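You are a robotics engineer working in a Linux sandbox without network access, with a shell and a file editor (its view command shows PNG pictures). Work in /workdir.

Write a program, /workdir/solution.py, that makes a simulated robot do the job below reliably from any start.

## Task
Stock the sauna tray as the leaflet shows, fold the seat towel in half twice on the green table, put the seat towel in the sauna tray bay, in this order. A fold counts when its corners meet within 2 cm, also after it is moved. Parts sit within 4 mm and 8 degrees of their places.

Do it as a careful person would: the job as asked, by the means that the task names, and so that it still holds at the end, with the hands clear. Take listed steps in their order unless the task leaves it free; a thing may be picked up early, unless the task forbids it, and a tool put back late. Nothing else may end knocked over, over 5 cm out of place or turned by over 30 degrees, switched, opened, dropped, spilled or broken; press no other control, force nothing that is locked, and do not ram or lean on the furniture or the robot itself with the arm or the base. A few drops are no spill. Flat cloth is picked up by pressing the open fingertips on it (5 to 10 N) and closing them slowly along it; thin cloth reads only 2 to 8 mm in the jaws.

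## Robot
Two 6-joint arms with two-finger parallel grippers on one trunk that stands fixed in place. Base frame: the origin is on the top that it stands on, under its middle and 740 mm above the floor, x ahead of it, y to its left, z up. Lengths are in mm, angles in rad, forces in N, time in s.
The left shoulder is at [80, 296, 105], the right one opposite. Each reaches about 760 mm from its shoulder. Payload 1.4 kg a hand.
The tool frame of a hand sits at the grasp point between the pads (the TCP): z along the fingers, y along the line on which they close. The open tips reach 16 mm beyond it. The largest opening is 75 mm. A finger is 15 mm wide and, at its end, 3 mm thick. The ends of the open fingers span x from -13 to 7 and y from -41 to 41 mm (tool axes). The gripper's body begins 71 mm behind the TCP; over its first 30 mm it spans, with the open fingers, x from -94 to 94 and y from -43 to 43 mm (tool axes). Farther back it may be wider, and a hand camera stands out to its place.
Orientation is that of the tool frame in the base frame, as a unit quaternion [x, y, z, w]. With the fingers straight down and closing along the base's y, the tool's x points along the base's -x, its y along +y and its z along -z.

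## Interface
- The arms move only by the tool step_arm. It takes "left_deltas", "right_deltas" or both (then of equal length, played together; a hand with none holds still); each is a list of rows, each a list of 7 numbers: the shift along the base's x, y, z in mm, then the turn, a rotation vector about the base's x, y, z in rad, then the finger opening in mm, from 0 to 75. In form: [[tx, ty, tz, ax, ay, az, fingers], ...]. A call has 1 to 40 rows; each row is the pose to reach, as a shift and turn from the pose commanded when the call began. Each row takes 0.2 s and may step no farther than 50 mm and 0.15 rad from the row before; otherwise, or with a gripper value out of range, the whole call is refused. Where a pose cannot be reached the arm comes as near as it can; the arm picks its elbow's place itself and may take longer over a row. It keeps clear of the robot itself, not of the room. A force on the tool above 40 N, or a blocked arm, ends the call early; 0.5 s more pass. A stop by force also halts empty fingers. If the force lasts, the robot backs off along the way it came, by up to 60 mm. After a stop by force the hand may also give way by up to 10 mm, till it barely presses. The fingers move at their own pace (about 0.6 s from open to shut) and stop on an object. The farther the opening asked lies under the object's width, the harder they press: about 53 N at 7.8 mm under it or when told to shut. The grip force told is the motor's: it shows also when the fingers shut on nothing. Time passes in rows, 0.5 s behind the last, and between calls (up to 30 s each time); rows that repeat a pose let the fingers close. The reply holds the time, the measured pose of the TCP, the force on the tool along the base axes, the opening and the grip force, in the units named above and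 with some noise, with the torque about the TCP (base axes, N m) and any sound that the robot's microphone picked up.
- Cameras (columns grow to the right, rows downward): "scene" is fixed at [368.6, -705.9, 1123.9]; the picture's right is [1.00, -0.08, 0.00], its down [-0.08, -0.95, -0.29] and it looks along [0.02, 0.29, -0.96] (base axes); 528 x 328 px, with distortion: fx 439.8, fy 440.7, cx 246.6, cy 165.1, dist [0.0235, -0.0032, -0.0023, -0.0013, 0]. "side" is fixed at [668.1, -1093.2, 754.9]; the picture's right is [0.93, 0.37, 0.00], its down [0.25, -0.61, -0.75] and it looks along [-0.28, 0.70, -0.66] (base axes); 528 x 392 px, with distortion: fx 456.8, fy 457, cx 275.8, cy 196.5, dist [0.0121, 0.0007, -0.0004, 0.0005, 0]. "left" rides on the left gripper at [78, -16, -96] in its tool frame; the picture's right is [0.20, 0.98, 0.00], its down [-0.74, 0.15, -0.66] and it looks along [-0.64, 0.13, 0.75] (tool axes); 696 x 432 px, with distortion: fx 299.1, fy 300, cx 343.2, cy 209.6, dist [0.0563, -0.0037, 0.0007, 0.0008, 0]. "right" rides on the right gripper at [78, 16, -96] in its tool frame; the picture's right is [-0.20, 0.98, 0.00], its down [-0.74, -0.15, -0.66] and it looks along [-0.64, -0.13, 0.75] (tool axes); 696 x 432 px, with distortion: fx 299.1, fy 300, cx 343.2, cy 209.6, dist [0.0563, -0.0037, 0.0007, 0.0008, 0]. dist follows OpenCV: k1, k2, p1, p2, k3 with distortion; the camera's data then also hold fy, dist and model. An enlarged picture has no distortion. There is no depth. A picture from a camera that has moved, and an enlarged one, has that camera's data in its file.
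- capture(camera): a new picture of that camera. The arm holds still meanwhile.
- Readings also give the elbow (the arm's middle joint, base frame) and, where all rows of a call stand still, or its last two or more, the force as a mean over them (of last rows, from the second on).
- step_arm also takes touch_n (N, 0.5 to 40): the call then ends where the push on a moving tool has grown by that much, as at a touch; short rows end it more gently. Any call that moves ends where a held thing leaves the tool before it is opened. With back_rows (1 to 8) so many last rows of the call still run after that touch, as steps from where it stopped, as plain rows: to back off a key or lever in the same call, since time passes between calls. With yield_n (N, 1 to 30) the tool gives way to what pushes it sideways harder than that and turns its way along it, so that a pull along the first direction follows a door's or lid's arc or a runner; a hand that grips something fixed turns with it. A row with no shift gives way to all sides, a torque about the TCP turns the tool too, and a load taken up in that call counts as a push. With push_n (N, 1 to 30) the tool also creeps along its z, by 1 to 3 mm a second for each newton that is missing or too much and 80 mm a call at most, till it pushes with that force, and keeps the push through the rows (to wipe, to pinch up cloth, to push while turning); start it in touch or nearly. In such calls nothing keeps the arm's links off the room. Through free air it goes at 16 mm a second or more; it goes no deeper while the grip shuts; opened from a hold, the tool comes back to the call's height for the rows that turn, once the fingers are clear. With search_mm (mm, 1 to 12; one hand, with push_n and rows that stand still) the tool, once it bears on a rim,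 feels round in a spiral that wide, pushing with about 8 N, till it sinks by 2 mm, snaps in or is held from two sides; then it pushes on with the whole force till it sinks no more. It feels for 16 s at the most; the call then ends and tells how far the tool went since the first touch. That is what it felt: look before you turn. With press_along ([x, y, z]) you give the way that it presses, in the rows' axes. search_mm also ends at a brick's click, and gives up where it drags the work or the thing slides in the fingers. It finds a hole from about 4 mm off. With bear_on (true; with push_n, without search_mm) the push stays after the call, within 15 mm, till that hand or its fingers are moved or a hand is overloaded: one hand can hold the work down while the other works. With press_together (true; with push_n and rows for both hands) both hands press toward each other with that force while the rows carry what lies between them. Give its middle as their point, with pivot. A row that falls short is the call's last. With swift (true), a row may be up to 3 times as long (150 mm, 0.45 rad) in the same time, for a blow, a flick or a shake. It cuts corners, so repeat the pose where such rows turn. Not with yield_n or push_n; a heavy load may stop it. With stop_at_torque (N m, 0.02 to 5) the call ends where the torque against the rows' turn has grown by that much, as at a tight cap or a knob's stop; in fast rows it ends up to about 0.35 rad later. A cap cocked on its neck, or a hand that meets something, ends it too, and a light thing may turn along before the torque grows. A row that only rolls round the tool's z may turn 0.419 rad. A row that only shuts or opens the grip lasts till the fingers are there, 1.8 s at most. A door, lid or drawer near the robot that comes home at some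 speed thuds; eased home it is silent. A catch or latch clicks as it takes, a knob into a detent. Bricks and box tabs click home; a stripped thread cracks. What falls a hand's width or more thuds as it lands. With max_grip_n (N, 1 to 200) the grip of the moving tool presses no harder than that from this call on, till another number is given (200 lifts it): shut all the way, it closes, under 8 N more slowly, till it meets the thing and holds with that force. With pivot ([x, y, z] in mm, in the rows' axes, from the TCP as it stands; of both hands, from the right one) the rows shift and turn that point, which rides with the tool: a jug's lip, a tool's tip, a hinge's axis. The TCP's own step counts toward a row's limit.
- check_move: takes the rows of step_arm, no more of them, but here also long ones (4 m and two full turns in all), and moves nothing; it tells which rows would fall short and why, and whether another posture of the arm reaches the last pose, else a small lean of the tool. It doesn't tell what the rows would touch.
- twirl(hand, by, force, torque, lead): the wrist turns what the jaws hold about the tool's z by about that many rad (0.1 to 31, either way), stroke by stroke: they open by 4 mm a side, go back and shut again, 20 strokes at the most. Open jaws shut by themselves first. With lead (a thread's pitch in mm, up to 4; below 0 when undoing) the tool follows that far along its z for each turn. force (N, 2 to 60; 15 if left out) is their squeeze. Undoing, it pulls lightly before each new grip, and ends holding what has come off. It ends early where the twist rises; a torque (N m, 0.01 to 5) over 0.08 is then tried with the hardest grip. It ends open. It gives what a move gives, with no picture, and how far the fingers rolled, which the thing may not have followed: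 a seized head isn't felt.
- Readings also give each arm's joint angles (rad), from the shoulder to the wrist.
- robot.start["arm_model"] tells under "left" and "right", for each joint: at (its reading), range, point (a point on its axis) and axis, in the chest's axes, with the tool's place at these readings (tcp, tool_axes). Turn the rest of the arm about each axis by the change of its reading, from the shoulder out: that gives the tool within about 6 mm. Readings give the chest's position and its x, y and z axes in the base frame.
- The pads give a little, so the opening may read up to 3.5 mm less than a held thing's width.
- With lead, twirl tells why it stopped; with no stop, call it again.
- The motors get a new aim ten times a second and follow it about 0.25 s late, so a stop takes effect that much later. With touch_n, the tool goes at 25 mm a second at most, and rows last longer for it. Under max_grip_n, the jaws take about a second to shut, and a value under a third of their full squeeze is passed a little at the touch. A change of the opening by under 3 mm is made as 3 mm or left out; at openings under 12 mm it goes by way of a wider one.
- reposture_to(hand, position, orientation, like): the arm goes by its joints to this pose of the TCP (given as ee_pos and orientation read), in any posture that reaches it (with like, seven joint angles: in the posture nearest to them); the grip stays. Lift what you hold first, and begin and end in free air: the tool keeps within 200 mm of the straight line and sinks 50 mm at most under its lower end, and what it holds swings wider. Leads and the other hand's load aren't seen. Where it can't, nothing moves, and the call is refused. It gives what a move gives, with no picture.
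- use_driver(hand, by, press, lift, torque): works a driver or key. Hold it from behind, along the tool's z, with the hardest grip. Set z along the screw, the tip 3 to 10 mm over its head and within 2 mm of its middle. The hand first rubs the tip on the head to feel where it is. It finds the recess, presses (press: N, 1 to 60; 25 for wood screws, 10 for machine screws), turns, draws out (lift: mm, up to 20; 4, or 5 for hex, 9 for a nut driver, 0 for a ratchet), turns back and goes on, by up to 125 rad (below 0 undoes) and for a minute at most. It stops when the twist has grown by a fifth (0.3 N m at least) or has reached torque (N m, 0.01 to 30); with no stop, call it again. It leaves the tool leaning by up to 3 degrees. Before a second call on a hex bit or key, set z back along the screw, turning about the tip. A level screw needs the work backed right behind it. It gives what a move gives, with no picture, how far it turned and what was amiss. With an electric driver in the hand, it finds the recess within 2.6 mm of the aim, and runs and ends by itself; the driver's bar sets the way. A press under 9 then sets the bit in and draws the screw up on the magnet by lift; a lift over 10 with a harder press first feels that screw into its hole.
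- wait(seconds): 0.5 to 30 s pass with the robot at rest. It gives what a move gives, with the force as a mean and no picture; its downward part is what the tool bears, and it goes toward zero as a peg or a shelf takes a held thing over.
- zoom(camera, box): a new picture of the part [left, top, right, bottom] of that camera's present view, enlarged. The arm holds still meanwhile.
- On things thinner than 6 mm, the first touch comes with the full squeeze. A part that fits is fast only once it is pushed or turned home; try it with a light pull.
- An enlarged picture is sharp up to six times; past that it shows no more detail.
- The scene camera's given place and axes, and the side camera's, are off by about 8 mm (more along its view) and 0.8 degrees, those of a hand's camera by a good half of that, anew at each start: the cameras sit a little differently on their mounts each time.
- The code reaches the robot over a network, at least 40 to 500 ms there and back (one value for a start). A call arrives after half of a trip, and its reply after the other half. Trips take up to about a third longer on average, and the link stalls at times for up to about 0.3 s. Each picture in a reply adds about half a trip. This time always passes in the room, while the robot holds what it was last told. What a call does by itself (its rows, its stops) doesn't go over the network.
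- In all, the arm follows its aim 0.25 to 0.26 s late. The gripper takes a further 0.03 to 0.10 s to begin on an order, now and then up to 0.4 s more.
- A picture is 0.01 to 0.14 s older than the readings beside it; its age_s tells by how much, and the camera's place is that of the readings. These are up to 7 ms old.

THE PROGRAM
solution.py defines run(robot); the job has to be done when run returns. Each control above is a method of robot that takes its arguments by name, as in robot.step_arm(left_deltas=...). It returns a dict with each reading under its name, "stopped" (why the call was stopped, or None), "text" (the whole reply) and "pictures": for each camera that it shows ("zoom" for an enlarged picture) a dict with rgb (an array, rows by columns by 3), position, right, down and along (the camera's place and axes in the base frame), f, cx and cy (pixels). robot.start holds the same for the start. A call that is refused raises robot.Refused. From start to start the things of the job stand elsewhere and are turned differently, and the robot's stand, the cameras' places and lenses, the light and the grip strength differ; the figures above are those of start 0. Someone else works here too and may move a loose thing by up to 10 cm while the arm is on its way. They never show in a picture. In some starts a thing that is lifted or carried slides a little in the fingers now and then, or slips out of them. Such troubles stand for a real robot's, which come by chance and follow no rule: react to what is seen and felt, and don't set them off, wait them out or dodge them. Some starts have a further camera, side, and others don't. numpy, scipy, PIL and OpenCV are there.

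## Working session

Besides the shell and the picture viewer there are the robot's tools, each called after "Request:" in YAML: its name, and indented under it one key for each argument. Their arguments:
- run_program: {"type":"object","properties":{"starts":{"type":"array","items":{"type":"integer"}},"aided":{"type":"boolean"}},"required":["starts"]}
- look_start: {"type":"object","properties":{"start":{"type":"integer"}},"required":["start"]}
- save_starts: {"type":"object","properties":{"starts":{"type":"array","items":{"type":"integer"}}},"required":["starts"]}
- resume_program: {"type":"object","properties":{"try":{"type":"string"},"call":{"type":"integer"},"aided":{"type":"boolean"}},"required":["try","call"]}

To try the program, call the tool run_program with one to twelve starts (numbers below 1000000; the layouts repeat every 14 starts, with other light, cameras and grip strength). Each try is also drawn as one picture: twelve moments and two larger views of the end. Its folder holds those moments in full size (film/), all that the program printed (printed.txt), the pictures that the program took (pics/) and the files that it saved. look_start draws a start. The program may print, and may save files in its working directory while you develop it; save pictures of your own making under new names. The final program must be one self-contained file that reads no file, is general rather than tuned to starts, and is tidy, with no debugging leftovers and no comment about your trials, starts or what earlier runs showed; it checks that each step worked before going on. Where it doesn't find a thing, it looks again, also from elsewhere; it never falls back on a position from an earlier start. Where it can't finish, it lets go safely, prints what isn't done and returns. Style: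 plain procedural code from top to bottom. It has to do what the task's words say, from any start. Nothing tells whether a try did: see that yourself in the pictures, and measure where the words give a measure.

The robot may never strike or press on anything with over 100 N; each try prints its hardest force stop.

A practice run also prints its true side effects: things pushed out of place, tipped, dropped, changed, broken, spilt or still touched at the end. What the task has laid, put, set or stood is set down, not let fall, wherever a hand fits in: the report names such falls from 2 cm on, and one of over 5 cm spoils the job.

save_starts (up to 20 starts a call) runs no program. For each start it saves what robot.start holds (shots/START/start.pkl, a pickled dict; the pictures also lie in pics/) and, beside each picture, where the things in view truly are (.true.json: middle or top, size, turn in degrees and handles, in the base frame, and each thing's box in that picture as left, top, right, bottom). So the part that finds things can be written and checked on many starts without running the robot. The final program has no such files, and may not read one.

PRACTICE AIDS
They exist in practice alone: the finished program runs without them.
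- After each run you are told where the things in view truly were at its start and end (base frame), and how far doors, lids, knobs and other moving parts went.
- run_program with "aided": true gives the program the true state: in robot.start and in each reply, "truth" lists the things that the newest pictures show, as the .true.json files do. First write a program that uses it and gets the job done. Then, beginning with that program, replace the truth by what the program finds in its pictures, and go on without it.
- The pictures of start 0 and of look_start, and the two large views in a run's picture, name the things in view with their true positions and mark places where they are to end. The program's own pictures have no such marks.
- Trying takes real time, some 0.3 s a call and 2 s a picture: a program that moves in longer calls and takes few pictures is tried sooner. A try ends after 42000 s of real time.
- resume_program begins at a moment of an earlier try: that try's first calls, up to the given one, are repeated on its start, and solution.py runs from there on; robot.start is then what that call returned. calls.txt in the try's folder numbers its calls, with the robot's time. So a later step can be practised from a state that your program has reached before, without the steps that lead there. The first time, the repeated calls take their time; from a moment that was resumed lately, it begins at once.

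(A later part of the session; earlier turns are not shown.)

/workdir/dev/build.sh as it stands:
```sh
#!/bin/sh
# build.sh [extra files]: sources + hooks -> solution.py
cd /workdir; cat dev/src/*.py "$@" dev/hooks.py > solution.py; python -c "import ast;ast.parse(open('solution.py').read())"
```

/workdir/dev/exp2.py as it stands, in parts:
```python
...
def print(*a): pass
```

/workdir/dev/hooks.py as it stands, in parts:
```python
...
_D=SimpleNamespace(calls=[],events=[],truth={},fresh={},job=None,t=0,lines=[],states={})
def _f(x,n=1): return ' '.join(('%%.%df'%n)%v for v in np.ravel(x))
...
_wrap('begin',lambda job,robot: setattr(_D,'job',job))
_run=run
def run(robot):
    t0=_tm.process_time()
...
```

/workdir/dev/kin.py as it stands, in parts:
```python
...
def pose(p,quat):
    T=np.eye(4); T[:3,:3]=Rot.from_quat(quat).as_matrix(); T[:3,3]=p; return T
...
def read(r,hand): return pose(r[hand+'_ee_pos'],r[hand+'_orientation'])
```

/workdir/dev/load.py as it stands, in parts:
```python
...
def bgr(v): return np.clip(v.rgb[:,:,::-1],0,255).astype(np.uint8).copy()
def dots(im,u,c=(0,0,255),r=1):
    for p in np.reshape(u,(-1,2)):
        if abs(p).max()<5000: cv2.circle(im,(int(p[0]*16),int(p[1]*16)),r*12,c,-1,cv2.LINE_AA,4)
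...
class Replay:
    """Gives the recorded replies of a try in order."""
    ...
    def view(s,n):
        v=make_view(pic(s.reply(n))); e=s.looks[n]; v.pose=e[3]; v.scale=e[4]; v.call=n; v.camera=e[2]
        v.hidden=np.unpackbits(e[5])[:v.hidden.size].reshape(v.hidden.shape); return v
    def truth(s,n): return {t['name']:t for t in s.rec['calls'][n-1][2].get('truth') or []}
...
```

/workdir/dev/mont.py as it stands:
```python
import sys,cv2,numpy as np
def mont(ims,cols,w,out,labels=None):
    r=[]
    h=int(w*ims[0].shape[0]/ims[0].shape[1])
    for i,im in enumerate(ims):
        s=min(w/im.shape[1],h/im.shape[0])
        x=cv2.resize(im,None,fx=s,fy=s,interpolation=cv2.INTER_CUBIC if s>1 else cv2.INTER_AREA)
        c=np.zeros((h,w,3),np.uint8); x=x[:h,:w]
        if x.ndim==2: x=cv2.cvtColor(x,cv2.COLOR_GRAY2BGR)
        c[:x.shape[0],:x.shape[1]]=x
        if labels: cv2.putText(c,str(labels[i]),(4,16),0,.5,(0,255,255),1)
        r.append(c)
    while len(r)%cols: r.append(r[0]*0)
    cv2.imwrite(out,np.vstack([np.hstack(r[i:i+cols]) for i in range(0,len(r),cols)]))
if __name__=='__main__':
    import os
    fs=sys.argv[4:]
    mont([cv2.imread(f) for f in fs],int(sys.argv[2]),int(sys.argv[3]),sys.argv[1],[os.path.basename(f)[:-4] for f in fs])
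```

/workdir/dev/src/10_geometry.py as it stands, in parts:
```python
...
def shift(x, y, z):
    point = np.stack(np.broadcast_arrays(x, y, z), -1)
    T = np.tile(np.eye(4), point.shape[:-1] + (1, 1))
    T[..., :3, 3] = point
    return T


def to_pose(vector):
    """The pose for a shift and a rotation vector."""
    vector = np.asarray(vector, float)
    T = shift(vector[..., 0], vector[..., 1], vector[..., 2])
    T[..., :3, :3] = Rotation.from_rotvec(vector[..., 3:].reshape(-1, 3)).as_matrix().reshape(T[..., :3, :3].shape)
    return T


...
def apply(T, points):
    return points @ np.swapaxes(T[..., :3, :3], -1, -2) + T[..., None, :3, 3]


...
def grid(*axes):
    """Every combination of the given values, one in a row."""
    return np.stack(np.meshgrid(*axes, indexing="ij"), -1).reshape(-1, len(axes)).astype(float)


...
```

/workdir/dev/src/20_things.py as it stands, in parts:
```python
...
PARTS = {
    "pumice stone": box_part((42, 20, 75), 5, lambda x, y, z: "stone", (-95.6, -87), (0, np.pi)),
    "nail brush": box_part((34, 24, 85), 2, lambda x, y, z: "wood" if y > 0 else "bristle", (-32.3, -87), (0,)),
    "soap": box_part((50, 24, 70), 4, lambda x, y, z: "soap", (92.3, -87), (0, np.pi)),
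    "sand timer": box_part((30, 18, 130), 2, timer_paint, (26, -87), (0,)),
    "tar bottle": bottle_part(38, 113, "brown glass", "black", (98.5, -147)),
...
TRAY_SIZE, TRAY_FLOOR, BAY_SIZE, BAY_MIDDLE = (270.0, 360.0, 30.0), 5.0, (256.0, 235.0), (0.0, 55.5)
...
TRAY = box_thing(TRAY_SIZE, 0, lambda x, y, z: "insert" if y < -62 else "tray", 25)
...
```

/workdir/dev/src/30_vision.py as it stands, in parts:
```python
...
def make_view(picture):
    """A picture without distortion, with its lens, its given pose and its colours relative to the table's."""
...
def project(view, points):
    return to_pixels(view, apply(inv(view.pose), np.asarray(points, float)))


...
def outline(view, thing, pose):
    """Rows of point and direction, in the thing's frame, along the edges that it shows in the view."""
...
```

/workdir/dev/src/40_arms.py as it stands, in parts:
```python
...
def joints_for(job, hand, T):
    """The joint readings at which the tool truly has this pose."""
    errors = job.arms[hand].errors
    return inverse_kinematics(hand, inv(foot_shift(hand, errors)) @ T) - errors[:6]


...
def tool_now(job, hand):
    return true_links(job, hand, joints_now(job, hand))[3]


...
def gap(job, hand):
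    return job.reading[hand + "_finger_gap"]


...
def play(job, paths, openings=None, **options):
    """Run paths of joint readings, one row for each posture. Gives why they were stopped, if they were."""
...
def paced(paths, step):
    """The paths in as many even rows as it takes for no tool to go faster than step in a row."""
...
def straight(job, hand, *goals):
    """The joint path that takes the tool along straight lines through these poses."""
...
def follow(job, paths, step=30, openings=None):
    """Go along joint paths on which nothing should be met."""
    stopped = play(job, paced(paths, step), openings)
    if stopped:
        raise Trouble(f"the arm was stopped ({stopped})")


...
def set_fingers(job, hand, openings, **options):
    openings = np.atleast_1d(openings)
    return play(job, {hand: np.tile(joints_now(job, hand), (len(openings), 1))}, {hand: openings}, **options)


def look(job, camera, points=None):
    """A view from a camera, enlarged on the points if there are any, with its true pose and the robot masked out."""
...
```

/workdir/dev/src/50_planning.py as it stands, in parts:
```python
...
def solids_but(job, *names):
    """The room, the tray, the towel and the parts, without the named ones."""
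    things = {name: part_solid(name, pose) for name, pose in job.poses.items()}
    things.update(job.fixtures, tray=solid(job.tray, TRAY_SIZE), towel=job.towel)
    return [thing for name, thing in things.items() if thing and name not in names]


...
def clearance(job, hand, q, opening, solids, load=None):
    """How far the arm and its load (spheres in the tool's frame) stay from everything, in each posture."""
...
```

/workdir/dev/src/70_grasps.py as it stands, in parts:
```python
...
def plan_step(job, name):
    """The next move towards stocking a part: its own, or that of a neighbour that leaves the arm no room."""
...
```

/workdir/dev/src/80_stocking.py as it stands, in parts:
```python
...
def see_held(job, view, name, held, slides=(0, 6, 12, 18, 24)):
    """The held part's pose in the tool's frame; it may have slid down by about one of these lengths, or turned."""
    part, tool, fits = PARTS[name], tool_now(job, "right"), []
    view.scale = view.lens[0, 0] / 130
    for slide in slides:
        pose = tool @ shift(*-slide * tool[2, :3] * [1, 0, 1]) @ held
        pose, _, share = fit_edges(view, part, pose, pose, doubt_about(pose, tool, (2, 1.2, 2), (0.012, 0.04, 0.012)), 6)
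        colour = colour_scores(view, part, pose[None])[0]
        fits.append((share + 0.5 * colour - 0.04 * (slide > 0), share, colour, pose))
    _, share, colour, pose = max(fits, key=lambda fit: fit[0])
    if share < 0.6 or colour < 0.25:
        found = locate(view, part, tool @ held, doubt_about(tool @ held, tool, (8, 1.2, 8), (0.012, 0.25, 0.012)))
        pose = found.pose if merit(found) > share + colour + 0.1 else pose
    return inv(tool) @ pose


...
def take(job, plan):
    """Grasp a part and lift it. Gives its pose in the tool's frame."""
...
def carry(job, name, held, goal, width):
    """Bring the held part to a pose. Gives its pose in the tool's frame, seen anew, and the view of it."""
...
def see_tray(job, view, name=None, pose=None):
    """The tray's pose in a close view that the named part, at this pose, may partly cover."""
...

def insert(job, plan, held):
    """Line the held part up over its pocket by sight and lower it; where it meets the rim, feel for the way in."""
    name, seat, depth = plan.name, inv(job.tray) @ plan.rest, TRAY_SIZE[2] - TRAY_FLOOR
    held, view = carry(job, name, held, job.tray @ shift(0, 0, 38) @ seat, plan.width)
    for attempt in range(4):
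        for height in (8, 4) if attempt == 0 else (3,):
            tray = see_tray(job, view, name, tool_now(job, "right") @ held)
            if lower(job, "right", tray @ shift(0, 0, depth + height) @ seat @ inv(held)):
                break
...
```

Request:
run_program:
  starts: [0,1,4]
  aided: true

```text
start 0: the program ran to its end; ended at 110 s after 77 calls; force stops 0; side effects: st pumice is still touched; picture: runs/012_start0/film.png
truly, at the start (base frame, mm): tar shampoo bottle middle [446.0, -172.0, 57.0], turned 150.0 degrees; lotion bottle middle [362.0, -381.0, 52.0], turned -80.0 degrees; birch scent bottle middle [277.0, -473.0, 49.0], turned 8.0 degrees; sauna honey bottle middle [161.0, -324.0, 40.0], turned -136.0 degrees; tar soap bar middle [194.0, -393.0, 35.0], turned -39.0 degrees; sauna sand timer middle [464.0, -266.0, 9.0], turned -49.0 degrees; nail brush middle [276.0, -357.0, 43.0], turned 11.0 degrees; pumice stone middle [342.0, -276.0, 38.0], turned -110.0 degrees; seat towel middle [214.0, -137.0, 21.0], its own corners [[191.0, -116.0, 3.0], [102.0, -80.0, 6.0], [129.0, -212.0, 8.0], [345.0, -72.0, 3.0]], 27% lying open; green table top [375.0, -191.0, 0.0], turned -45.0 degrees; sauna tray bay top [541.0, -463.0, 5.0], turned -45.0 degrees; sauna tray middle [502.0, -502.0, 15.0], turned -45.0 degrees
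truly, at the end (base frame, mm): tar shampoo bottle middle [446.0, -172.0, 57.0], turned 150.0 degrees; lotion bottle middle [362.0, -381.0, 52.0], turned -80.0 degrees; birch scent bottle middle [277.0, -473.0, 49.0], turned 8.0 degrees; sauna honey bottle middle [161.0, -324.0, 40.0], turned -136.0 degrees; tar soap bar middle [194.0, -393.0, 35.0], turned -39.0 degrees; sauna sand timer middle [464.0, -266.0, 9.0], turned -49.0 degrees; nail brush middle [276.0, -357.0, 43.0], turned 11.0 degrees; pumice stone middle [372.0, -484.0, 85.0], turned 134.0 degrees; seat towel middle [214.0, -137.0, 21.0], its own corners [[191.0, -116.0, 3.0], [102.0, -80.0, 6.0], [129.0, -212.0, 8.0], [345.0, -72.0, 3.0]], 27% lying open; green table top [375.0, -191.0, 0.0], turned -45.0 degrees; sauna tray bay top [541.0, -463.0, 5.0], turned -45.0 degrees; sauna tray middle [502.0, -502.0, 15.0], turned -45.0 degrees; leaflet middle [765.0, -281.0, 133.0], turned -47.0 degrees
<run_path>.Trouble: the right hand can't reach along its way
77 t110 END cpu 18 []

start 1: the program ran to its end; ended at 147 s after 98 calls; force stops 0; side effects: st pumice is still touched; picture: runs/012_start1/film.png
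truly, at the start (base frame, mm): tar shampoo bottle middle [466.0, -176.0, 57.0], turned 115.0 degrees; lotion bottle middle [417.0, -241.0, 52.0], turned -8.0 degrees; birch scent bottle middle [280.0, -426.0, 49.0], turned 175.0 degrees; sauna honey bottle middle [140.0, -359.0, 40.0], turned -57.0 degrees; tar soap bar middle [357.0, -401.0, 35.0], turned -115.0 degrees; sauna sand timer middle [437.0, -313.0, 9.0], turned -37.0 degrees; nail brush middle [351.0, -314.0, 43.0], turned 159.0 degrees; pumice stone middle [233.0, -380.0, 38.0], turned -74.0 degrees; seat towel middle [233.0, -166.0, 21.0], its own corners [[197.0, -155.0, 3.0], [108.0, -168.0, 4.0], [208.0, -282.0, 5.0], [326.0, -29.0, 3.0]], 29% lying open; green table top [375.0, -191.0, 0.0], turned -45.0 degrees; sauna tray bay top [541.0, -463.0, 5.0], turned -45.0 degrees; sauna tray middle [502.0, -502.0, 15.0], turned -45.0 degrees
truly, at the end (base frame, mm): tar shampoo bottle middle [466.0, -176.0, 57.0], turned 115.0 degrees; lotion bottle middle [417.0, -241.0, 52.0], turned -8.0 degrees; birch scent bottle middle [280.0, -426.0, 49.0], turned 175.0 degrees; sauna honey bottle middle [140.0, -359.0, 40.0], turned -57.0 degrees; tar soap bar middle [357.0, -401.0, 35.0], turned -115.0 degrees; sauna sand timer middle [437.0, -313.0, 9.0], turned -37.0 degrees; nail brush middle [351.0, -314.0, 43.0], turned 159.0 degrees; pumice stone middle [366.0, -484.0, 75.0], turned -44.0 degrees; seat towel middle [233.0, -166.0, 21.0], its own corners [[197.0, -155.0, 3.0], [108.0, -168.0, 4.0], [208.0, -282.0, 5.0], [326.0, -29.0, 3.0]], 29% lying open; green table top [375.0, -191.0, 0.0], turned -45.0 degrees; sauna tray bay top [541.0, -463.0, 5.0], turned -45.0 degrees; sauna tray middle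 [502.0, -502.0, 15.0], turned -45.0 degrees; leaflet middle [750.0, -287.0, 133.0], turned -41.0 degrees
<run_path>.Trouble: the pumice stone does not go into its pocket
98 t147 END cpu 26 []

start 4: the program ran to its end; ended at 161 s after 92 calls; force stops 0; side effects: st pumice is still touched; picture: runs/012_start4/film.png
truly, at the start (base frame, mm): tar shampoo bottle middle [276.0, -354.0, 57.0], turned 41.0 degrees; lotion bottle middle [181.0, -398.0, 52.0], turned 44.0 degrees; birch scent bottle middle [251.0, -510.0, 49.0], turned -149.0 degrees; sauna honey bottle middle [205.0, -336.0, 40.0], turned -26.0 degrees; tar soap bar middle [345.0, -394.0, 35.0], turned 67.0 degrees; sauna sand timer middle [434.0, -319.0, 9.0], turned -55.0 degrees; nail brush middle [361.0, -245.0, 43.0], turned -32.0 degrees; pumice stone middle [414.0, -196.0, 38.0], turned -63.0 degrees; seat towel middle [245.0, -123.0, 20.0], its own corners [[211.0, -122.0, 3.0], [119.0, -150.0, 8.0], [253.0, -246.0, 3.0], [328.0, 33.0, 3.0]], 31% lying open; green table top [375.0, -191.0, 0.0], turned -45.0 degrees; sauna tray bay top [541.0, -463.0, 5.0], turned -45.0 degrees; sauna tray middle [502.0, -502.0, 15.0], turned -45.0 degrees; leaflet middle [789.0, -281.0, 133.0], turned -49.0 degrees
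truly, at the end (base frame, mm): tar shampoo bottle middle [276.0, -354.0, 57.0], turned 41.0 degrees; lotion bottle middle [181.0, -398.0, 52.0], turned 44.0 degrees; birch scent bottle middle [251.0, -510.0, 49.0], turned -149.0 degrees; sauna honey bottle middle [205.0, -336.0, 40.0], turned -26.0 degrees; tar soap bar middle [345.0, -394.0, 35.0], turned 67.0 degrees; sauna sand timer middle [434.0, -319.0, 9.0], turned -55.0 degrees; nail brush middle [361.0, -245.0, 43.0], turned -32.0 degrees; pumice stone middle [374.0, -496.0, 71.0], turned -44.0 degrees; seat towel middle [245.0, -123.0, 20.0], its own corners [[211.0, -122.0, 3.0], [119.0, -150.0, 8.0], [253.0, -246.0, 3.0], [328.0, 33.0, 3.0]], 31% lying open; sauna tray bay top [541.0, -463.0, 5.0], turned -45.0 degrees; sauna tray middle [502.0, -502.0, 15.0], turned -45.0 degrees
<run_path>.Trouble: the pumice stone does not go into its pocket
92 t160 END cpu 22 []
```

```bash
cd /workdir && for s in 0 4; do sed -n '/PLAN pumice/,$p' runs/012_start$s/log.txt | cut -c1-175 | head -44; echo; done
```

```text
54 t61 PLAN pumice stone pocket 15 t0 h59 w20
54 t61 TAKE
55 t67   step r 19 d 85.8 31.4 -36.3 at 344 -274 112 F -2 -2 -0 gap 36.0 0.0  
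56 t67   locate 56 right pumice stone col 0.67 share 0.65 moved -0.0 2.1 -0.9 | 0.1 -0.1 -3.6 err -0.6 0.7 -2.3
57 t68   step r 2 d -0.3 1.5 -14.5 at 345 -273 99 F -0 -1 -1 gap 36.0 0.0  
58 t70   step r 5 d -2.5 0.5 -41.3 at 342 -272 57 F -0 0 0 gap 36.0 0.0  
59 t72   step r 3 d 0.0 0.0 0.0 at 341 -272 56 F -0 -0 1 gap 19.4 25.9 {'max_grip_n': 30} 
60 t74   step r 4 d -0.0 -0.0 38.0 at 342 -271 92 F 0 -1 -1 gap 19.4 26.0  
61 t74   held 61 pumice stone moved -1.1 -0.8 6.7 | 0.3 -2.1 0.0 err 2.5 2.7 -8.5
61 t74 INSERT
62 t79   step r 20 d 67.7 -215.2 38.9 at 410 -486 132 F -2 1 -2 gap 19.4 26.2  
63 t80   step r 2 d -36.7 -12.5 -25.9 at 376 -498 106 F -2 1 -1 gap 19.4 26.0  
64 t80   held 64 pumice stone moved -0.0 -0.2 0.3 | 0.2 -0.1 0.0 err 3.5 -1.2 -7.9
64 t80  tray -2.0 0.7 0.1 foot 3.4 3.6 9.8 tilt 0.8 0.1 0.3
65 t82   step r 3 d -4.4 0.5 -1.8 at 370 -497 103 F 2 -2 0 gap 19.4 25.7 {'touch_n': 7} 
66 t82   held 66 pumice stone moved -0.1 0.0 0.1 | 0.1 -0.1 0.0 err 1.8 -3.3 -7.0
66 t82  tray -2.9 -2.8 1.3 foot -2.6 0.8 6.8 tilt 0.2 0.6 -0.0
67 t83   step r 2 d 0.9 -1.8 -2.7 at 370 -499 101 F 1 -0 0 gap 19.4 26.0 {'touch_n': 7} 
68 t83   held 68 pumice stone moved 0.2 0.2 -0.1 | -0.1 0.0 -0.1 err 1.9 -2.7 -7.0
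68 t83  tray -3.0 -2.3 1.0 foot -0.1 -1.2 5.0 tilt -0.2 -0.1 -0.0
69 t86   step r 11 d 0.7 0.2 -36.0 at 370 -500 86 F 1 -0 2 gap 19.4 25.6 {'touch_n': 7} stopped in row 7 (right hand): the force on the tool changed by as much as was asked; t
70 t87   step r 3 d 0.5 0.6 18.6 at 371 -501 106 F -1 2 -1 gap 19.4 25.6  
71 t87   held 71 pumice stone moved 0.2 0.1 -0.4 | -0.1 0.1 -0.1 err 1.4 -2.2 -7.3
71 t87  tray -0.6 1.5 0.3 foot 2.4 -0.7 9.9 tilt 0.1 -0.5 -0.1
72 t89   step r 3 d -0.7 1.8 -6.9 at 369 -498 96 F 0 1 -0 gap 19.4 26.2 {'touch_n': 7} 
73 t89   held 73 pumice stone moved 0.2 0.0 -0.0 | -0.1 -0.3 -0.1 err 2.4 -1.4 -6.9
73 t89  tray 0.3 2.6 0.5 foot -1.1 -1.3 1.3 tilt 0.1 0.0 0.0
74 t91   step r 10 d 1.6 0.0 -32.3 at 371 -497 86 F -1 1 -1 gap 19.4 25.1 {'touch_n': 7} stopped in row 6 (right hand): the force on the tool changed by as much as was asked; 
75 t108   step r 3 d 0.0 0.0 0.0 at 372 -494 84 F -1 -2 4 gap 19.4 25.5 {'push_n': 6, 'search_mm': 4} 
76 t110   step r 4 d -1.5 -3.5 19.6 at 371 -489 104 F -1 1 -1 gap 19.4 25.3  
77 t110   locate 77 right pumice stone col 0.67 share 0.51 moved 5.2 0.2 -12.1 | -0.2 -9.8 -0.1 err 1.5 -0.5 -20.8
77 t110   held 77 pumice stone moved 5.1 0.2 13.5 | 0.1 -9.8 0.0 err 1.5 -0.5 -20.8
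77 t110  tray -0.6 -0.6 -0.1 foot -2.5 8.3 -3.7 tilt 0.9 -8.4 -0.6
77 t110 CRASH <run_path>.Trouble: the right hand can't reach along its way < 583, in straight < 1277, in lower < 1353, in insert < 1382, in stock < 1402, in run < 1470, in run
77 t110 END cpu 18 []

57 t75 PLAN pumice stone pocket 15 t0 h67 w20
57 t75 TAKE
58 t78   step r 7 d 109.7 60.9 -35.5 at 415 -195 125 F -2 -0 -1 gap 36.0 0.0  
59 t78   locate 59 right pumice stone col 0.56 share 0.79 moved -0.9 -1.9 -0.2 | -0.0 0.0 1.6 err -0.8 -3.3 -1.3
60 t80   step r 2 d -1.5 1.6 -15.3 at 413 -195 109 F 1 1 0 gap 36.0 0.1  
61 t81   step r 4 d 0.0 0.7 -39.1 at 413 -192 72 F -0 -0 0 gap 36.0 0.1  
62 t82   step r 1 d 0.2 -1.2 -2.4 at 414 -194 69 F 0 -0 -0 gap 36.0 0.0  
63 t84   step r 3 d 0.0 0.0 0.0 at 413 -194 68 F 2 1 3 gap 19.4 27.3 {'max_grip_n': 30} 
64 t86   step r 4 d 0.1 0.0 38.0 at 414 -194 104 F -0 0 -1 gap 19.4 27.5  
65 t86   held 65 pumice stone moved -0.3 -0.6 -0.6 | -0.0 -1.1 -0.2 err 0.7 -3.6 0.0
65 t86 INSERT
66 t89   step r 11 d -41.3 -312.8 5.4 at 372 -506 112 F -2 1 -2 gap 19.4 27.9  
67 t89   held 67 pumice stone moved 0.2 0.0 -0.2 | -0.1 0.1 -0.0 err 0.5 -4.7 -0.8
67 t89  tray -1.8 0.0 -0.3 foot 0.7 0.3 14.0 tilt 0.7 -0.3 -0.1
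68 t91   step r 2 d 0.0 0.7 -6.1 at 372 -506 105 F -1 1 -1 gap 19.4 27.8 {'touch_n': 7} 
69 t91   held 69 pumice stone moved 0.3 0.1 -0.3 | -0.2 -0.0 -0.1 err 1.8 -3.1 0.4
69 t91  tray 0.1 1.0 0.8 foot -0.4 -0.8 8.6 tilt 0.3 -0.1 0.1
70 t92   step r 2 d 1.2 0.5 -4.7 at 373 -505 102 F -1 1 -1 gap 19.4 27.9 {'touch_n': 7} 
71 t92   held 71 pumice stone moved 0.1 -0.0 0.1 | -0.0 -0.2 -0.1 err 1.0 -3.9 -0.3
71 t92  tray -1.2 0.5 -0.4 foot 0.1 0.5 4.8 tilt 0.3 0.0 0.3
72 t94   step r 11 d -0.5 -0.1 -35.7 at 372 -504 96 F -2 1 0 gap 19.4 27.7 {'touch_n': 7} stopped in row 4 (right hand): the force on the tool changed by as much as was asked;
73 t95   step r 2 d -0.1 -0.9 9.0 at 375 -506 105 F -1 0 -1 gap 19.4 28.3  
74 t95   held 74 pumice stone moved 0.1 -0.0 0.5 | 0.1 -0.1 -0.0 err 0.9 -3.6 0.1
74 t95  tray -0.1 0.3 0.0 foot 2.5 0.8 7.7 tilt -0.2 -0.4 0.1
75 t97   step r 2 d -2.3 0.7 -4.8 at 372 -506 100 F 0 0 -0 gap 19.4 27.8 {'touch_n': 7} 
76 t97   held 76 pumice stone moved 0.1 0.1 0.0 | -0.1 -0.2 -0.1 err 0.1 -4.1 0.5
76 t97  tray -0.7 -1.2 0.2 foot -1.3 -0.3 3.0 tilt -0.2 0.3 0.1
77 t99   step r 11 d 0.4 -0.8 -33.9 at 371 -506 96 F -1 0 -2 gap 19.4 27.7 {'touch_n': 7} stopped in row 4 (right hand): the force on the tool changed by as much as was asked;
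78 t116   step r 3 d 0.0 0.0 0.0 at 372 -502 95 F -1 -0 4 gap 19.4 27.4 {'push_n': 6, 'search_mm': 4} 
79 t117   step r 2 d 0.7 -3.7 8.9 at 374 -506 101 F -2 1 -1 gap 19.4 27.6  
80 t117   held 80 pumice stone moved 0.6 -0.0 1.4 | 0.2 0.0 0.0 err -1.3 -4.1 0.1
80 t117  tray -0.8 0.6 -0.9 foot 0.7 0.8 5.3 tilt -0.3 0.0 -0.0
81 t119   step r 2 d -1.4 -0.3 -2.2 at 372 -506 98 F 1 -1 -1 gap 19.4 27.9 {'touch_n': 7} 
82 t119   held 82 pumice stone moved -0.0 0.1 0.5 | 0.0 -0.6 -0.1 err 0.1 -4.0 0.7
82 t119  tray 0.6 -0.1 1.0 foot -1.5 -0.5 1.7 tilt -0.3 0.2 -0.2
83 t120   step r 10 d 0.9 -0.8 -32.7 at 372 -507 95 F -0 0 -0 gap 19.4 27.7 {'touch_n': 7} stopped in row 4 (right hand): the force on the tool changed by as much as was asked
84 t138   step r 3 d 0.0 0.0 0.0 at 373 -504 94 F -2 0 4 gap 19.4 27.2 {'push_n': 6, 'search_mm': 4} 
85 t139   step r 2 d -0.5 -2.7 8.9 at 374 -507 100 F -1 0 -0 gap 19.4 28.0  
86 t139   held 86 pumice stone moved 0.3 0.1 0.5 | 0.1 0.8 0.0 err -0.5 -3.6 2.5
86 t139  tray -0.5 0.5 0.1 foot 1.0 0.9 6.2 tilt -0.1 0.3 -0.2
87 t140   step r 2 d -1.6 0.2 -3.1 at 372 -507 97 F 1 -1 0 gap 19.4 27.5 {'touch_n': 7} 
88 t140   held 88 pumice stone moved 0.2 0.1 1.2 | 0.1 -0.8 -0.0 err -0.3 -4.2 2.1
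88 t140  tray 0.2 -0.1 1.2 foot -1.1 -0.1 1.2 tilt -0.1 0.0 -0.3
89 t142   step r 10 d 0.6 -0.8 -32.1 at 372 -507 95 F -1 0 -2 gap 19.4 28.0 {'touch_n': 7} stopped in row 3 (right hand): the force on the tool changed by as much as was asked
```

```bash
cd /workdir && cat > dev/crop.py <<'EOF'
# crop.py run n n n : enlarged crops round the foot of the held part
exec(open('/workdir/dev/load.py').read())
R=Replay(sys.argv[1]);ims=[]
for n in map(int,sys.argv[2:]):
    v=R.view(n);e=[e for e in R.rec['events'] if e[0]=='locate' and e[1]==n][-1];th=PARTS[e[2]];K=5
    im=cv2.resize(bgr(v),None,fx=K,fy=K,interpolation=cv2.INTER_CUBIC);im=np.uint8(255*(im/255)**0.7)
    dots(im,project(v,apply(e[5].pose,outline(v,th,e[5].pose)[:,:3]))*K+K/2-.5,(0,0,255),2)
    for t in R.rec['events']:
        if t[0]=='tray' and t[1]==n: dots(im,project(v,apply(t[2],TRAY.edges[:,:3]))*K+K/2-.5,(0,255,0),2)
    c=np.int32(project(v,e[5].pose[None,:3,3])[0]*K);c=np.maximum(c,[260,330]);ims.append(im[c[1]-330:c[1]+330,c[0]-260:c[0]+260])
mont(ims,len(ims),min(520,1600//len(ims)),'/workdir/tmp/m.png',sys.argv[2:])
EOF
python dev/crop.py 012_start4 71 76 82 88; python - <<'EOF'
exec(open('/workdir/dev/load.py').read())
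R=Replay('012_start4')
for n in (72,78,84): print([l for l in R.rec['calls'][n-1][2]['text'].split('\n') if not l.startswith(('left','chest','right_'))])
print(R.truth(71)['pumice stone'],R.truth(88)['pumice stone'])
EOF
```

```text
['t: 94.1', "right joints allow a turn about the tool's z of: [1.92, -2.269]", "stopped in row 4 (right hand): the force on the tool changed by as much as was asked; the commanded pose now lies on the row's line, as far along as the tool got"]
['t: 116.0', "right joints allow a turn about the tool's z of: [1.92, -2.269]", 'the right tool went since the first touch: [-0.5, 1.8, 0.0]']
['t: 137.8', "right joints allow a turn about the tool's z of: [1.92, -2.269]", 'the right tool went since the first touch: [0.0, 1.6, 0.0]']
{'name': 'pumice stone', 'centre': [373.0, -496.0, 73.0], 'size': [42.0, 20.0, 75.0], 'yaw': -44.0, 'tilt': 2, 'foot_top_z': [35.0, 111.0]} {'name': 'pumice stone', 'centre': [373.0, -496.0, 68.0], 'size': [42.0, 20.0, 75.0], 'yaw': -45.0, 'tilt': 3, 'foot_top_z': [30.0, 107.0]}
```

View /workdir/tmp/m.png

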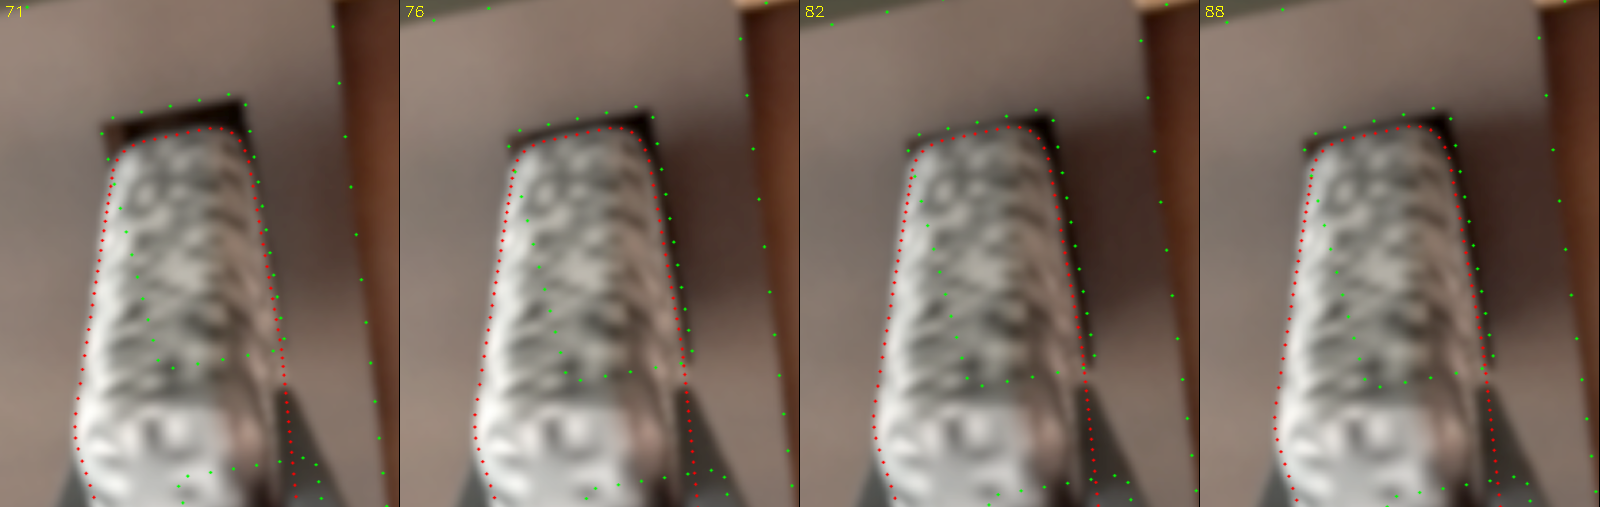

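```bash
cd /workdir && python - <<'EOF'
p='dev/src/80_stocking.py';s=open(p).read()
s=s.replace('''def insert(job''','''def tipping_in(job, name, held, seated):
    """Tool poses that dip the part into its pocket by one corner, draw it against the wall, right it and press it home.

    Of the possible corners it takes the one that leaves the arm the most room.
    """
    part, depth, ways = PARTS[name], TRAY_SIZE[2] - TRAY_FLOOR, []
    for side in grid([-1, 1], [-1, 1], [0]):
        corner = side * part.size / 2 * (0.707 if part.round else 1)
        lean = np.cross([0, 0, 1], side * np.minimum(3 / part.size, 0.15))
        stages = [(1, 2.5, -5), (1, 2.5, 5), (1, -2.5, 7), (0, -1.5, 11), (0, 0, 16), (0, 0, depth + 6)]
        poses = [to_pose([*corner - inset * side + [0, 0, depth - sunk], *share * lean]) for share, inset, sunk in stages]
        ways.append(seated @ poses @ shift(*-corner) @ inv(held))
    room = clearance(job, "right", joints_for(job, "right", np.array(ways)[:, :4]), gap(job, "right"), solids_but(job, name))
    return ways[np.minimum(room, 20).mean(1).argmax()]


def insert(job''')
s=s.replace("(2, 1.2, 2), (0.012, 0.04, 0.012)), 6)","(1.5, 1.2, 1.5), (0.006, 0.008, 0.008)), 6)")
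open(p,'w').write(s)
p='dev/hooks.py';s=open(p).read()
s=s.replace("_run=run\n",'''def _resume(robot,folder,n):
    rec=_pk.load(open('/workdir/runs/'+folder+'/rec.pkl','rb'))
    key=[k for k in rec['states'] if k[0]<=n][-1]
    job=SimpleNamespace(**_pk.loads(rec['states'][key])); job.robot=robot; _D.job=job
    job.cameras={c:make_view(robot.capture(camera=c)['pictures'][c]) for c in ('scene','left','right')}
    job.reading=robot.wait(seconds=0.5)
    return job
_run=globals().get('_main',run)
''')
open(p,'w').write(s)
EOF
cat > dev/x1.py <<'EOF'

def _main(robot):
    job=_resume(robot,'012_start4',57); name='pumice stone'
    plan=plan_step(job,name); held=take(job,plan)
    seat=inv(job.tray)@plan.rest
    _,view=carry(job,name,held,job.tray@shift(0,0,38)@seat,plan.width)
    for how in ('tip','search'):
      for off in [(0,0),(2,0),(-2,0),(0,2),(0,-2),(3,2),(-3,-2),(3,-2),(-3,2)][:9 if how=='tip' else 5]:
        view=look(job,'right'); h=see_held(job,view,name,held,(0,)); tray=see_tray(job,view,name,tool_now(job,'right')@h)
        seated=tray@shift(*off,0)@seat; t0=_D.t
        if how=='tip':
            way=tipping_in(job,name,h,seated)
            follow(job,{'right':straight(job,'right',way[0])},8)
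            stop=play(job,paced({'right':straight(job,'right',*way[1:])},4),touch_n=18)
        else:
            follow(job,{'right':straight(job,'right',shift(0,0,28)@seated@inv(h))},8)
            stop=set_fingers(job,'right',[0]*3,push_n=6,search_mm=9,press_along=[0,0,-1])
        end=(inv(tray@seat)@tool_now(job,'right')@h)[:3,3]
        look(job,'right'); T=_D.fresh
        print(how,off,'end',_f(end),'%.0fs'%(_D.t-t0),'F',_f(job.reading['right_force'],0),(stop or '')[:17],T[name]['tilt'],T['sauna tray']['centre'][:2])
        follow(job,{'right':straight(job,'right',shift(0,0,36-end[2])@tool_now(job,'right'))},8)
EOF
dev/build.sh dev/x1.py
```

```text
(no output)
```

Request:
resume_program:
  try: "012_start4"
  call: 57
  aided: true

```text
start 4: the program ran to its end; ended at 280 s after 88 calls; force stops 0; side effects: st pumice is still touched; picture: runs/013_start4/film.png
truly, at the start (base frame, mm): tar shampoo bottle middle [276.0, -354.0, 57.0], turned 41.0 degrees; lotion bottle middle [181.0, -398.0, 52.0], turned 44.0 degrees; birch scent bottle middle [251.0, -510.0, 49.0], turned -149.0 degrees; sauna honey bottle middle [205.0, -336.0, 40.0], turned -26.0 degrees; tar soap bar middle [345.0, -394.0, 35.0], turned 67.0 degrees; sauna sand timer middle [434.0, -319.0, 9.0], turned -55.0 degrees; nail brush middle [361.0, -245.0, 43.0], turned -32.0 degrees; pumice stone middle [414.0, -196.0, 38.0], turned -63.0 degrees; seat towel middle [245.0, -123.0, 20.0], its own corners [[211.0, -122.0, 3.0], [119.0, -150.0, 8.0], [253.0, -246.0, 3.0], [328.0, 33.0, 3.0]], 31% lying open; green table top [375.0, -191.0, 0.0], turned -45.0 degrees; sauna tray bay top [541.0, -463.0, 5.0], turned -45.0 degrees; sauna tray middle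 [502.0, -502.0, 15.0], turned -45.0 degrees; leaflet middle [789.0, -281.0, 133.0], turned -49.0 degrees
truly, at the end (base frame, mm): tar shampoo bottle middle [276.0, -354.0, 57.0], turned 41.0 degrees; lotion bottle middle [181.0, -398.0, 52.0], turned 44.0 degrees; birch scent bottle middle [251.0, -510.0, 49.0], turned -149.0 degrees; sauna honey bottle middle [205.0, -336.0, 40.0], turned -26.0 degrees; tar soap bar middle [345.0, -394.0, 35.0], turned 67.0 degrees; sauna sand timer middle [434.0, -319.0, 9.0], turned -55.0 degrees; nail brush middle [361.0, -245.0, 43.0], turned -32.0 degrees; pumice stone middle [364.0, -485.0, 78.0], turned -44.0 degrees; seat towel middle [245.0, -123.0, 20.0], its own corners [[211.0, -122.0, 3.0], [119.0, -150.0, 8.0], [253.0, -246.0, 3.0], [328.0, 33.0, 3.0]], 31% lying open; sauna tray bay top [541.0, -463.0, 5.0], turned -45.0 degrees; sauna tray middle [502.0, -502.0, 15.0], turned -45.0 degrees
tip (0, 0) end -0.2 0.1 -1.7 9s F 3 -2 14  1 [502.0, -502.0]
tip (2, 0) end 2.0 0.2 -1.6 9s F 3 -2 11  0 [502.0, -502.0]
tip (-2, 0) end 0.6 3.5 23.3 8s F 0 0 3 stopped in row 20 1 [502.0, -502.0]
tip (0, 2) end 0.5 5.4 22.6 7s F 2 -1 6 stopped in row 20 2 [502.0, -502.0]
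tip (0, -2) end 0.5 -1.0 -0.9 8s F 2 -1 14  1 [502.0, -502.0]
tip (3, 2) end 2.8 4.6 23.1 7s F -0 1 4 stopped in row 20 1 [502.0, -502.0]
tip (-3, -2) end -1.9 0.4 22.2 7s F -0 1 1 stopped in row 20 1 [502.0, -502.0]
tip (3, -2) end 3.4 -1.4 -1.2 8s F 1 -1 12  2 [502.0, -502.0]
tip (-3, 2) end -4.1 3.7 22.7 7s F -0 1 3 stopped in row 20 1 [502.0, -502.0]
search (0, 0) end -6.7 2.4 23.2 19s F -2 -1 2  2 [502.0, -502.0]
search (2, 0) end -4.8 6.4 23.2 19s F -2 1 5  3 [502.0, -502.0]
search (-2, 0) end -12.3 5.0 22.4 19s F -2 -1 2  1 [502.0, -502.0]
search (0, 2) end -5.4 9.0 23.9 20s F -3 0 5  4 [502.0, -502.0]
search (0, -2) end -11.6 2.2 21.5 19s F 1 -1 9  1 [502.0, -502.0]
88 t280 END cpu 4 []
```

```bash
cd /workdir && cat > dev/t19.py <<'EOF'
exec(open('/workdir/dev/load.py').read())
R=Replay('013_start4');ims=[];ns=[]
looks=[n for n in sorted(R.looks) if R.rec['calls'][n-2][1].get('touch_n') or R.rec['calls'][n-2][1].get('push_n')]
for n in looks[:12]:
    v=R.view(n);K=4;im=cv2.resize(bgr(v),None,fx=K,fy=K,interpolation=cv2.INTER_CUBIC);im=np.uint8(255*(im/255)**0.6)
    ims.append(im[300:900,1180:1580]);t=R.truth(n)['pumice stone'];print(n,t['centre'],t['yaw'],t['tilt'],t['foot_top_z'])
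mont(ims,6,270,'tmp/m.png',looks)
EOF
python dev/t19.py; grep -n "step\|tray" runs/013_start4/log.txt | sed -n '8,30p' | cut -c1-140
```

```text
19 [373.0, -496.0, 44.0] -44.0 1 [6.0, 81.0]
25 [374.0, -497.0, 44.0] -44.0 0 [6.0, 81.0]
30 [373.0, -494.0, 68.0] -44.0 1 [30.0, 106.0]
35 [375.0, -494.0, 67.0] -44.0 2 [29.0, 105.0]
41 [372.0, -497.0, 44.0] -44.0 1 [6.0, 82.0]
46 [376.0, -495.0, 68.0] -44.0 1 [30.0, 105.0]
51 [370.0, -494.0, 67.0] -44.0 1 [29.0, 105.0]
57 [374.0, -498.0, 44.0] -44.0 2 [6.0, 82.0]
62 [372.0, -491.0, 68.0] -44.0 1 [30.0, 106.0]
67 [369.0, -490.0, 68.0] -44.0 2 [30.0, 106.0]
72 [375.0, -487.0, 69.0] -44.0 3 [30.0, 108.0]
77 [367.0, -485.0, 68.0] -44.0 1 [30.0, 106.0]
16:15 t91  tray -1.5 -0.3 -0.2 foot 1.8 0.9 13.9 tilt 0.8 -0.4 -0.0
17:16 t94   step r 6 d -8.7 -3.7 -5.6 at 363 -510 106 F 2 -2 0 gap 19.4 28.8  
18:17 t98   step r 20 d 8.2 5.0 -26.9 at 372 -504 82 F 0 1 0 gap 19.4 28.4 {'touch_n': 18} 
19:18 t100   step r 3 d -1.1 -0.6 -14.2 at 371 -505 72 F 3 -2 14 gap 19.4 29.0 {'touch_n': 18} 
20:20 t102   step r 5 d 0.1 -0.1 37.7 at 372 -505 103 F -2 1 -1 gap 19.4 28.0  
22:21 t102  tray -1.3 -0.1 0.4 foot 0.4 0.3 4.8 tilt 0.3 -0.0 -0.2
23:22 t104   step r 7 d -6.5 -5.7 3.6 at 363 -510 106 F 0 -1 1 gap 19.4 28.6  
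24:23 t109   step r 20 d 9.9 4.9 -22.3 at 373 -506 85 F 1 -1 -1 gap 19.4 27.9 {'touch_n': 18} 
25:24 t110   step r 4 d -0.8 -0.7 -16.9 at 373 -506 72 F 3 -2 11 gap 19.4 28.2 {'touch_n': 18} 
26:26 t112   step r 5 d 0.1 -0.1 37.6 at 374 -507 106 F -2 0 -2 gap 19.4 28.5  
28:27 t112  tray -1.1 0.3 0.0 foot 4.2 -0.4 7.5 tilt -0.1 -0.6 -0.1
29:28 t115   step r 7 d -11.5 -0.6 0.8 at 361 -507 105 F 1 -1 -1 gap 19.4 29.1  
30:29 t120   step r 20 d 8.8 4.3 -22.0 at 372 -502 97 F 0 0 3 gap 19.4 28.7 {'touch_n': 18} stopped in row 20 (right hand): the force on the
31:31 t122   step r 2 d 0.0 -0.0 12.7 at 371 -502 108 F -1 1 -1 gap 19.4 28.6  
33:32 t122  tray -0.8 -0.4 0.2 foot -1.2 2.7 8.9 tilt 1.7 -1.4 0.5
34:33 t124   step r 6 d -4.7 -5.6 -0.8 at 365 -508 107 F 2 -2 -0 gap 19.4 28.4  
35:34 t129   step r 20 d 8.2 4.6 -23.8 at 374 -502 96 F 2 -1 6 gap 19.2 28.3 {'touch_n': 18} stopped in row 20 (right hand): the force on th
36:36 t130   step r 2 d 0.0 -0.0 13.4 at 374 -502 107 F -2 1 -1 gap 19.2 28.7  
38:37 t130  tray -0.7 1.1 -0.8 foot 2.1 4.6 9.2 tilt 1.9 -1.6 0.3
39:38 t132   step r 5 d -11.0 -7.6 -1.1 at 362 -510 106 F 1 0 0 gap 19.2 28.3  
40:39 t137   step r 20 d 8.8 3.6 -27.6 at 372 -506 80 F 0 -1 0 gap 19.2 28.6 {'touch_n': 18} 
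41:40 t138   step r 3 d -1.8 0.9 -14.5 at 371 -505 71 F 2 -1 14 gap 19.4 28.1 {'touch_n': 18} 
42:42 t140   step r 5 d 0.1 -0.1 36.9 at 371 -505 102 F -2 2 -2 gap 19.4 28.7  
```

View /workdir/tmp/m.png

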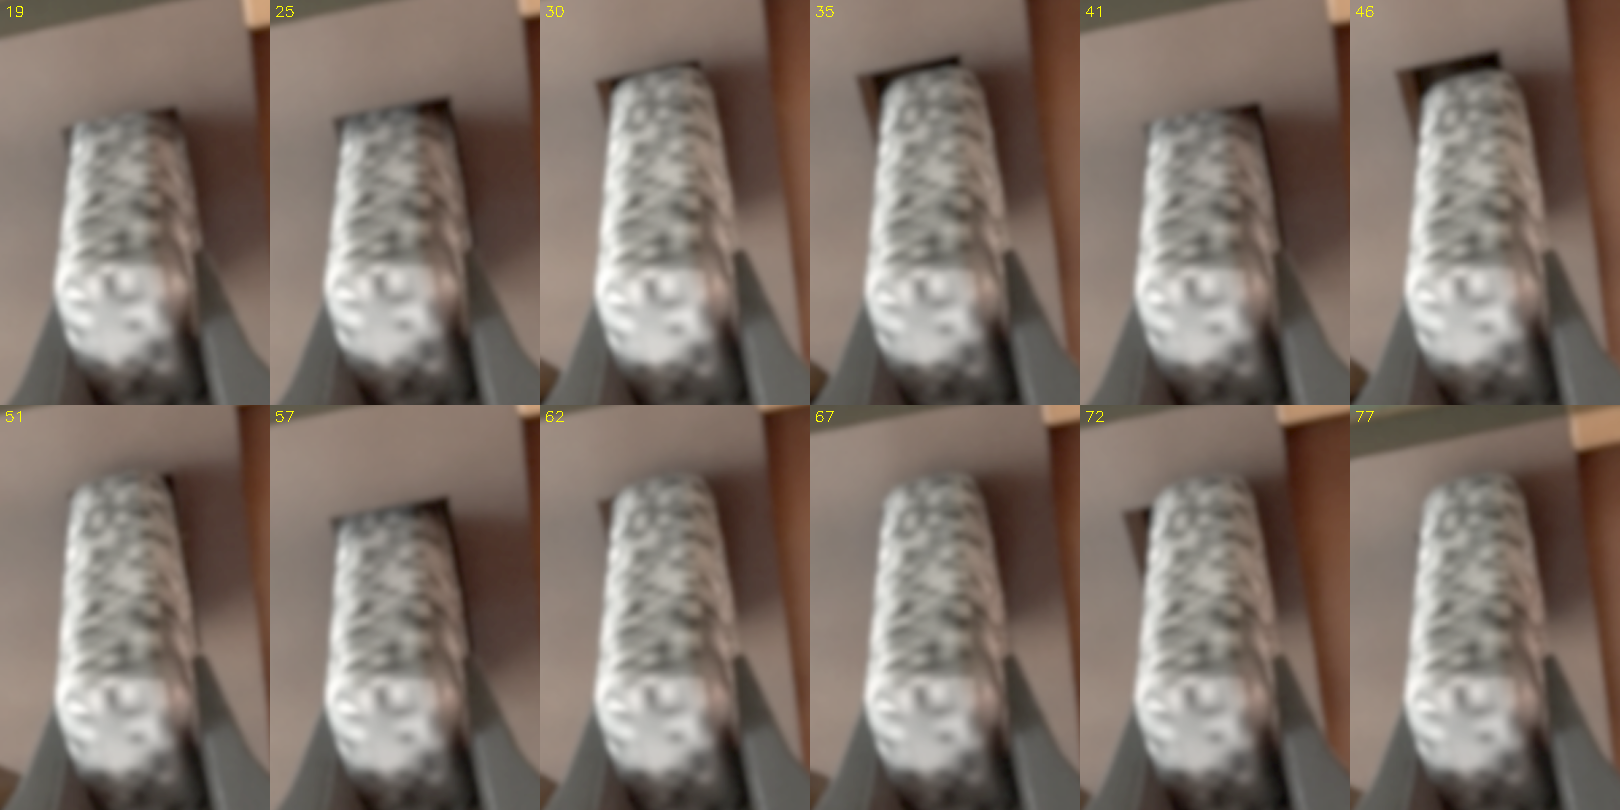

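```bash
cd /workdir && python - <<'EOF'
p='dev/src/80_stocking.py';s=open(p).read()
s=s.replace("stages = [(1, 2.5, -5), (1, 2.5, 5), (1, -2.5, 7), (0, -1.5, 11), (0, 0, 16), (0, 0, depth + 6)]","stages = [(1, 5, -6), (1, 5, 5), (1, -3, 7), (0, -2, 11), (0, 0, 16), (0, 0, depth + 5)]")
s=s.replace("np.minimum(3 / part.size, 0.15)","np.minimum(3.5 / part.size, 0.15)")
open(p,'w').write(s)
p='dev/x1.py';s=open(p).read()
s=s.replace("for how in ('tip','search'):","for how in ('tip',):").replace("[:9 if how=='tip' else 5]","+[(4,0),(-4,0),(0,4),(0,-4)]")
open(p,'w').write(s)
EOF
dev/build.sh dev/x1.py
```

```text
(no output)
```

Request:
resume_program:
  try: "012_start4"
  call: 57
  aided: true

```text
start 4: the program ran to its end; ended at 131 s after 39 calls; force stops 0; side effects: st pumice is still touched; picture: runs/014_start4/film.png
truly, at the start (base frame, mm): tar shampoo bottle middle [276.0, -354.0, 57.0], turned 41.0 degrees; lotion bottle middle [181.0, -398.0, 52.0], turned 44.0 degrees; birch scent bottle middle [251.0, -510.0, 49.0], turned -149.0 degrees; sauna honey bottle middle [205.0, -336.0, 40.0], turned -26.0 degrees; tar soap bar middle [345.0, -394.0, 35.0], turned 67.0 degrees; sauna sand timer middle [434.0, -319.0, 9.0], turned -55.0 degrees; nail brush middle [361.0, -245.0, 43.0], turned -32.0 degrees; pumice stone middle [414.0, -196.0, 38.0], turned -63.0 degrees; seat towel middle [245.0, -123.0, 20.0], its own corners [[211.0, -122.0, 3.0], [119.0, -150.0, 8.0], [253.0, -246.0, 3.0], [328.0, 33.0, 3.0]], 31% lying open; green table top [375.0, -191.0, 0.0], turned -45.0 degrees; sauna tray bay top [541.0, -463.0, 5.0], turned -45.0 degrees; sauna tray middle [502.0, -502.0, 15.0], turned -45.0 degrees; leaflet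 middle [789.0, -281.0, 133.0], turned -49.0 degrees
truly, at the end (base frame, mm): tar shampoo bottle middle [276.0, -354.0, 57.0], turned 41.0 degrees; lotion bottle middle [181.0, -398.0, 52.0], turned 44.0 degrees; birch scent bottle middle [251.0, -510.0, 49.0], turned -149.0 degrees; sauna honey bottle middle [205.0, -336.0, 40.0], turned -26.0 degrees; tar soap bar middle [345.0, -394.0, 35.0], turned 67.0 degrees; sauna sand timer middle [434.0, -319.0, 9.0], turned -55.0 degrees; nail brush middle [361.0, -245.0, 43.0], turned -32.0 degrees; pumice stone middle [374.0, -493.0, 77.0], turned -44.0 degrees; seat towel middle [245.0, -123.0, 20.0], its own corners [[211.0, -122.0, 3.0], [119.0, -150.0, 8.0], [253.0, -246.0, 3.0], [328.0, 33.0, 3.0]], 31% lying open; sauna tray bay top [541.0, -463.0, 5.0], turned -45.0 degrees; sauna tray middle [502.0, -502.0, 15.0], turned -45.0 degrees
tip (0, 0) end 3.2 2.9 20.2 9s F 0 -1 13 stopped in row 4  2 [502.0, -502.0]
tip (2, 0) end 0.3 3.5 21.2 9s F -0 0 5 stopped in row 3  2 [502.0, -502.0]
tip (-2, 0) end 1.9 3.5 22.0 8s F 0 0 5 stopped in row 20 2 [502.0, -502.0]
tip (0, 2) end -0.2 3.0 21.2 9s F 1 -1 10 stopped in row 3  1 [502.0, -502.0]
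<run_path>.Trouble: the right hand can't reach along its way
39 t131 END cpu 2 []
```

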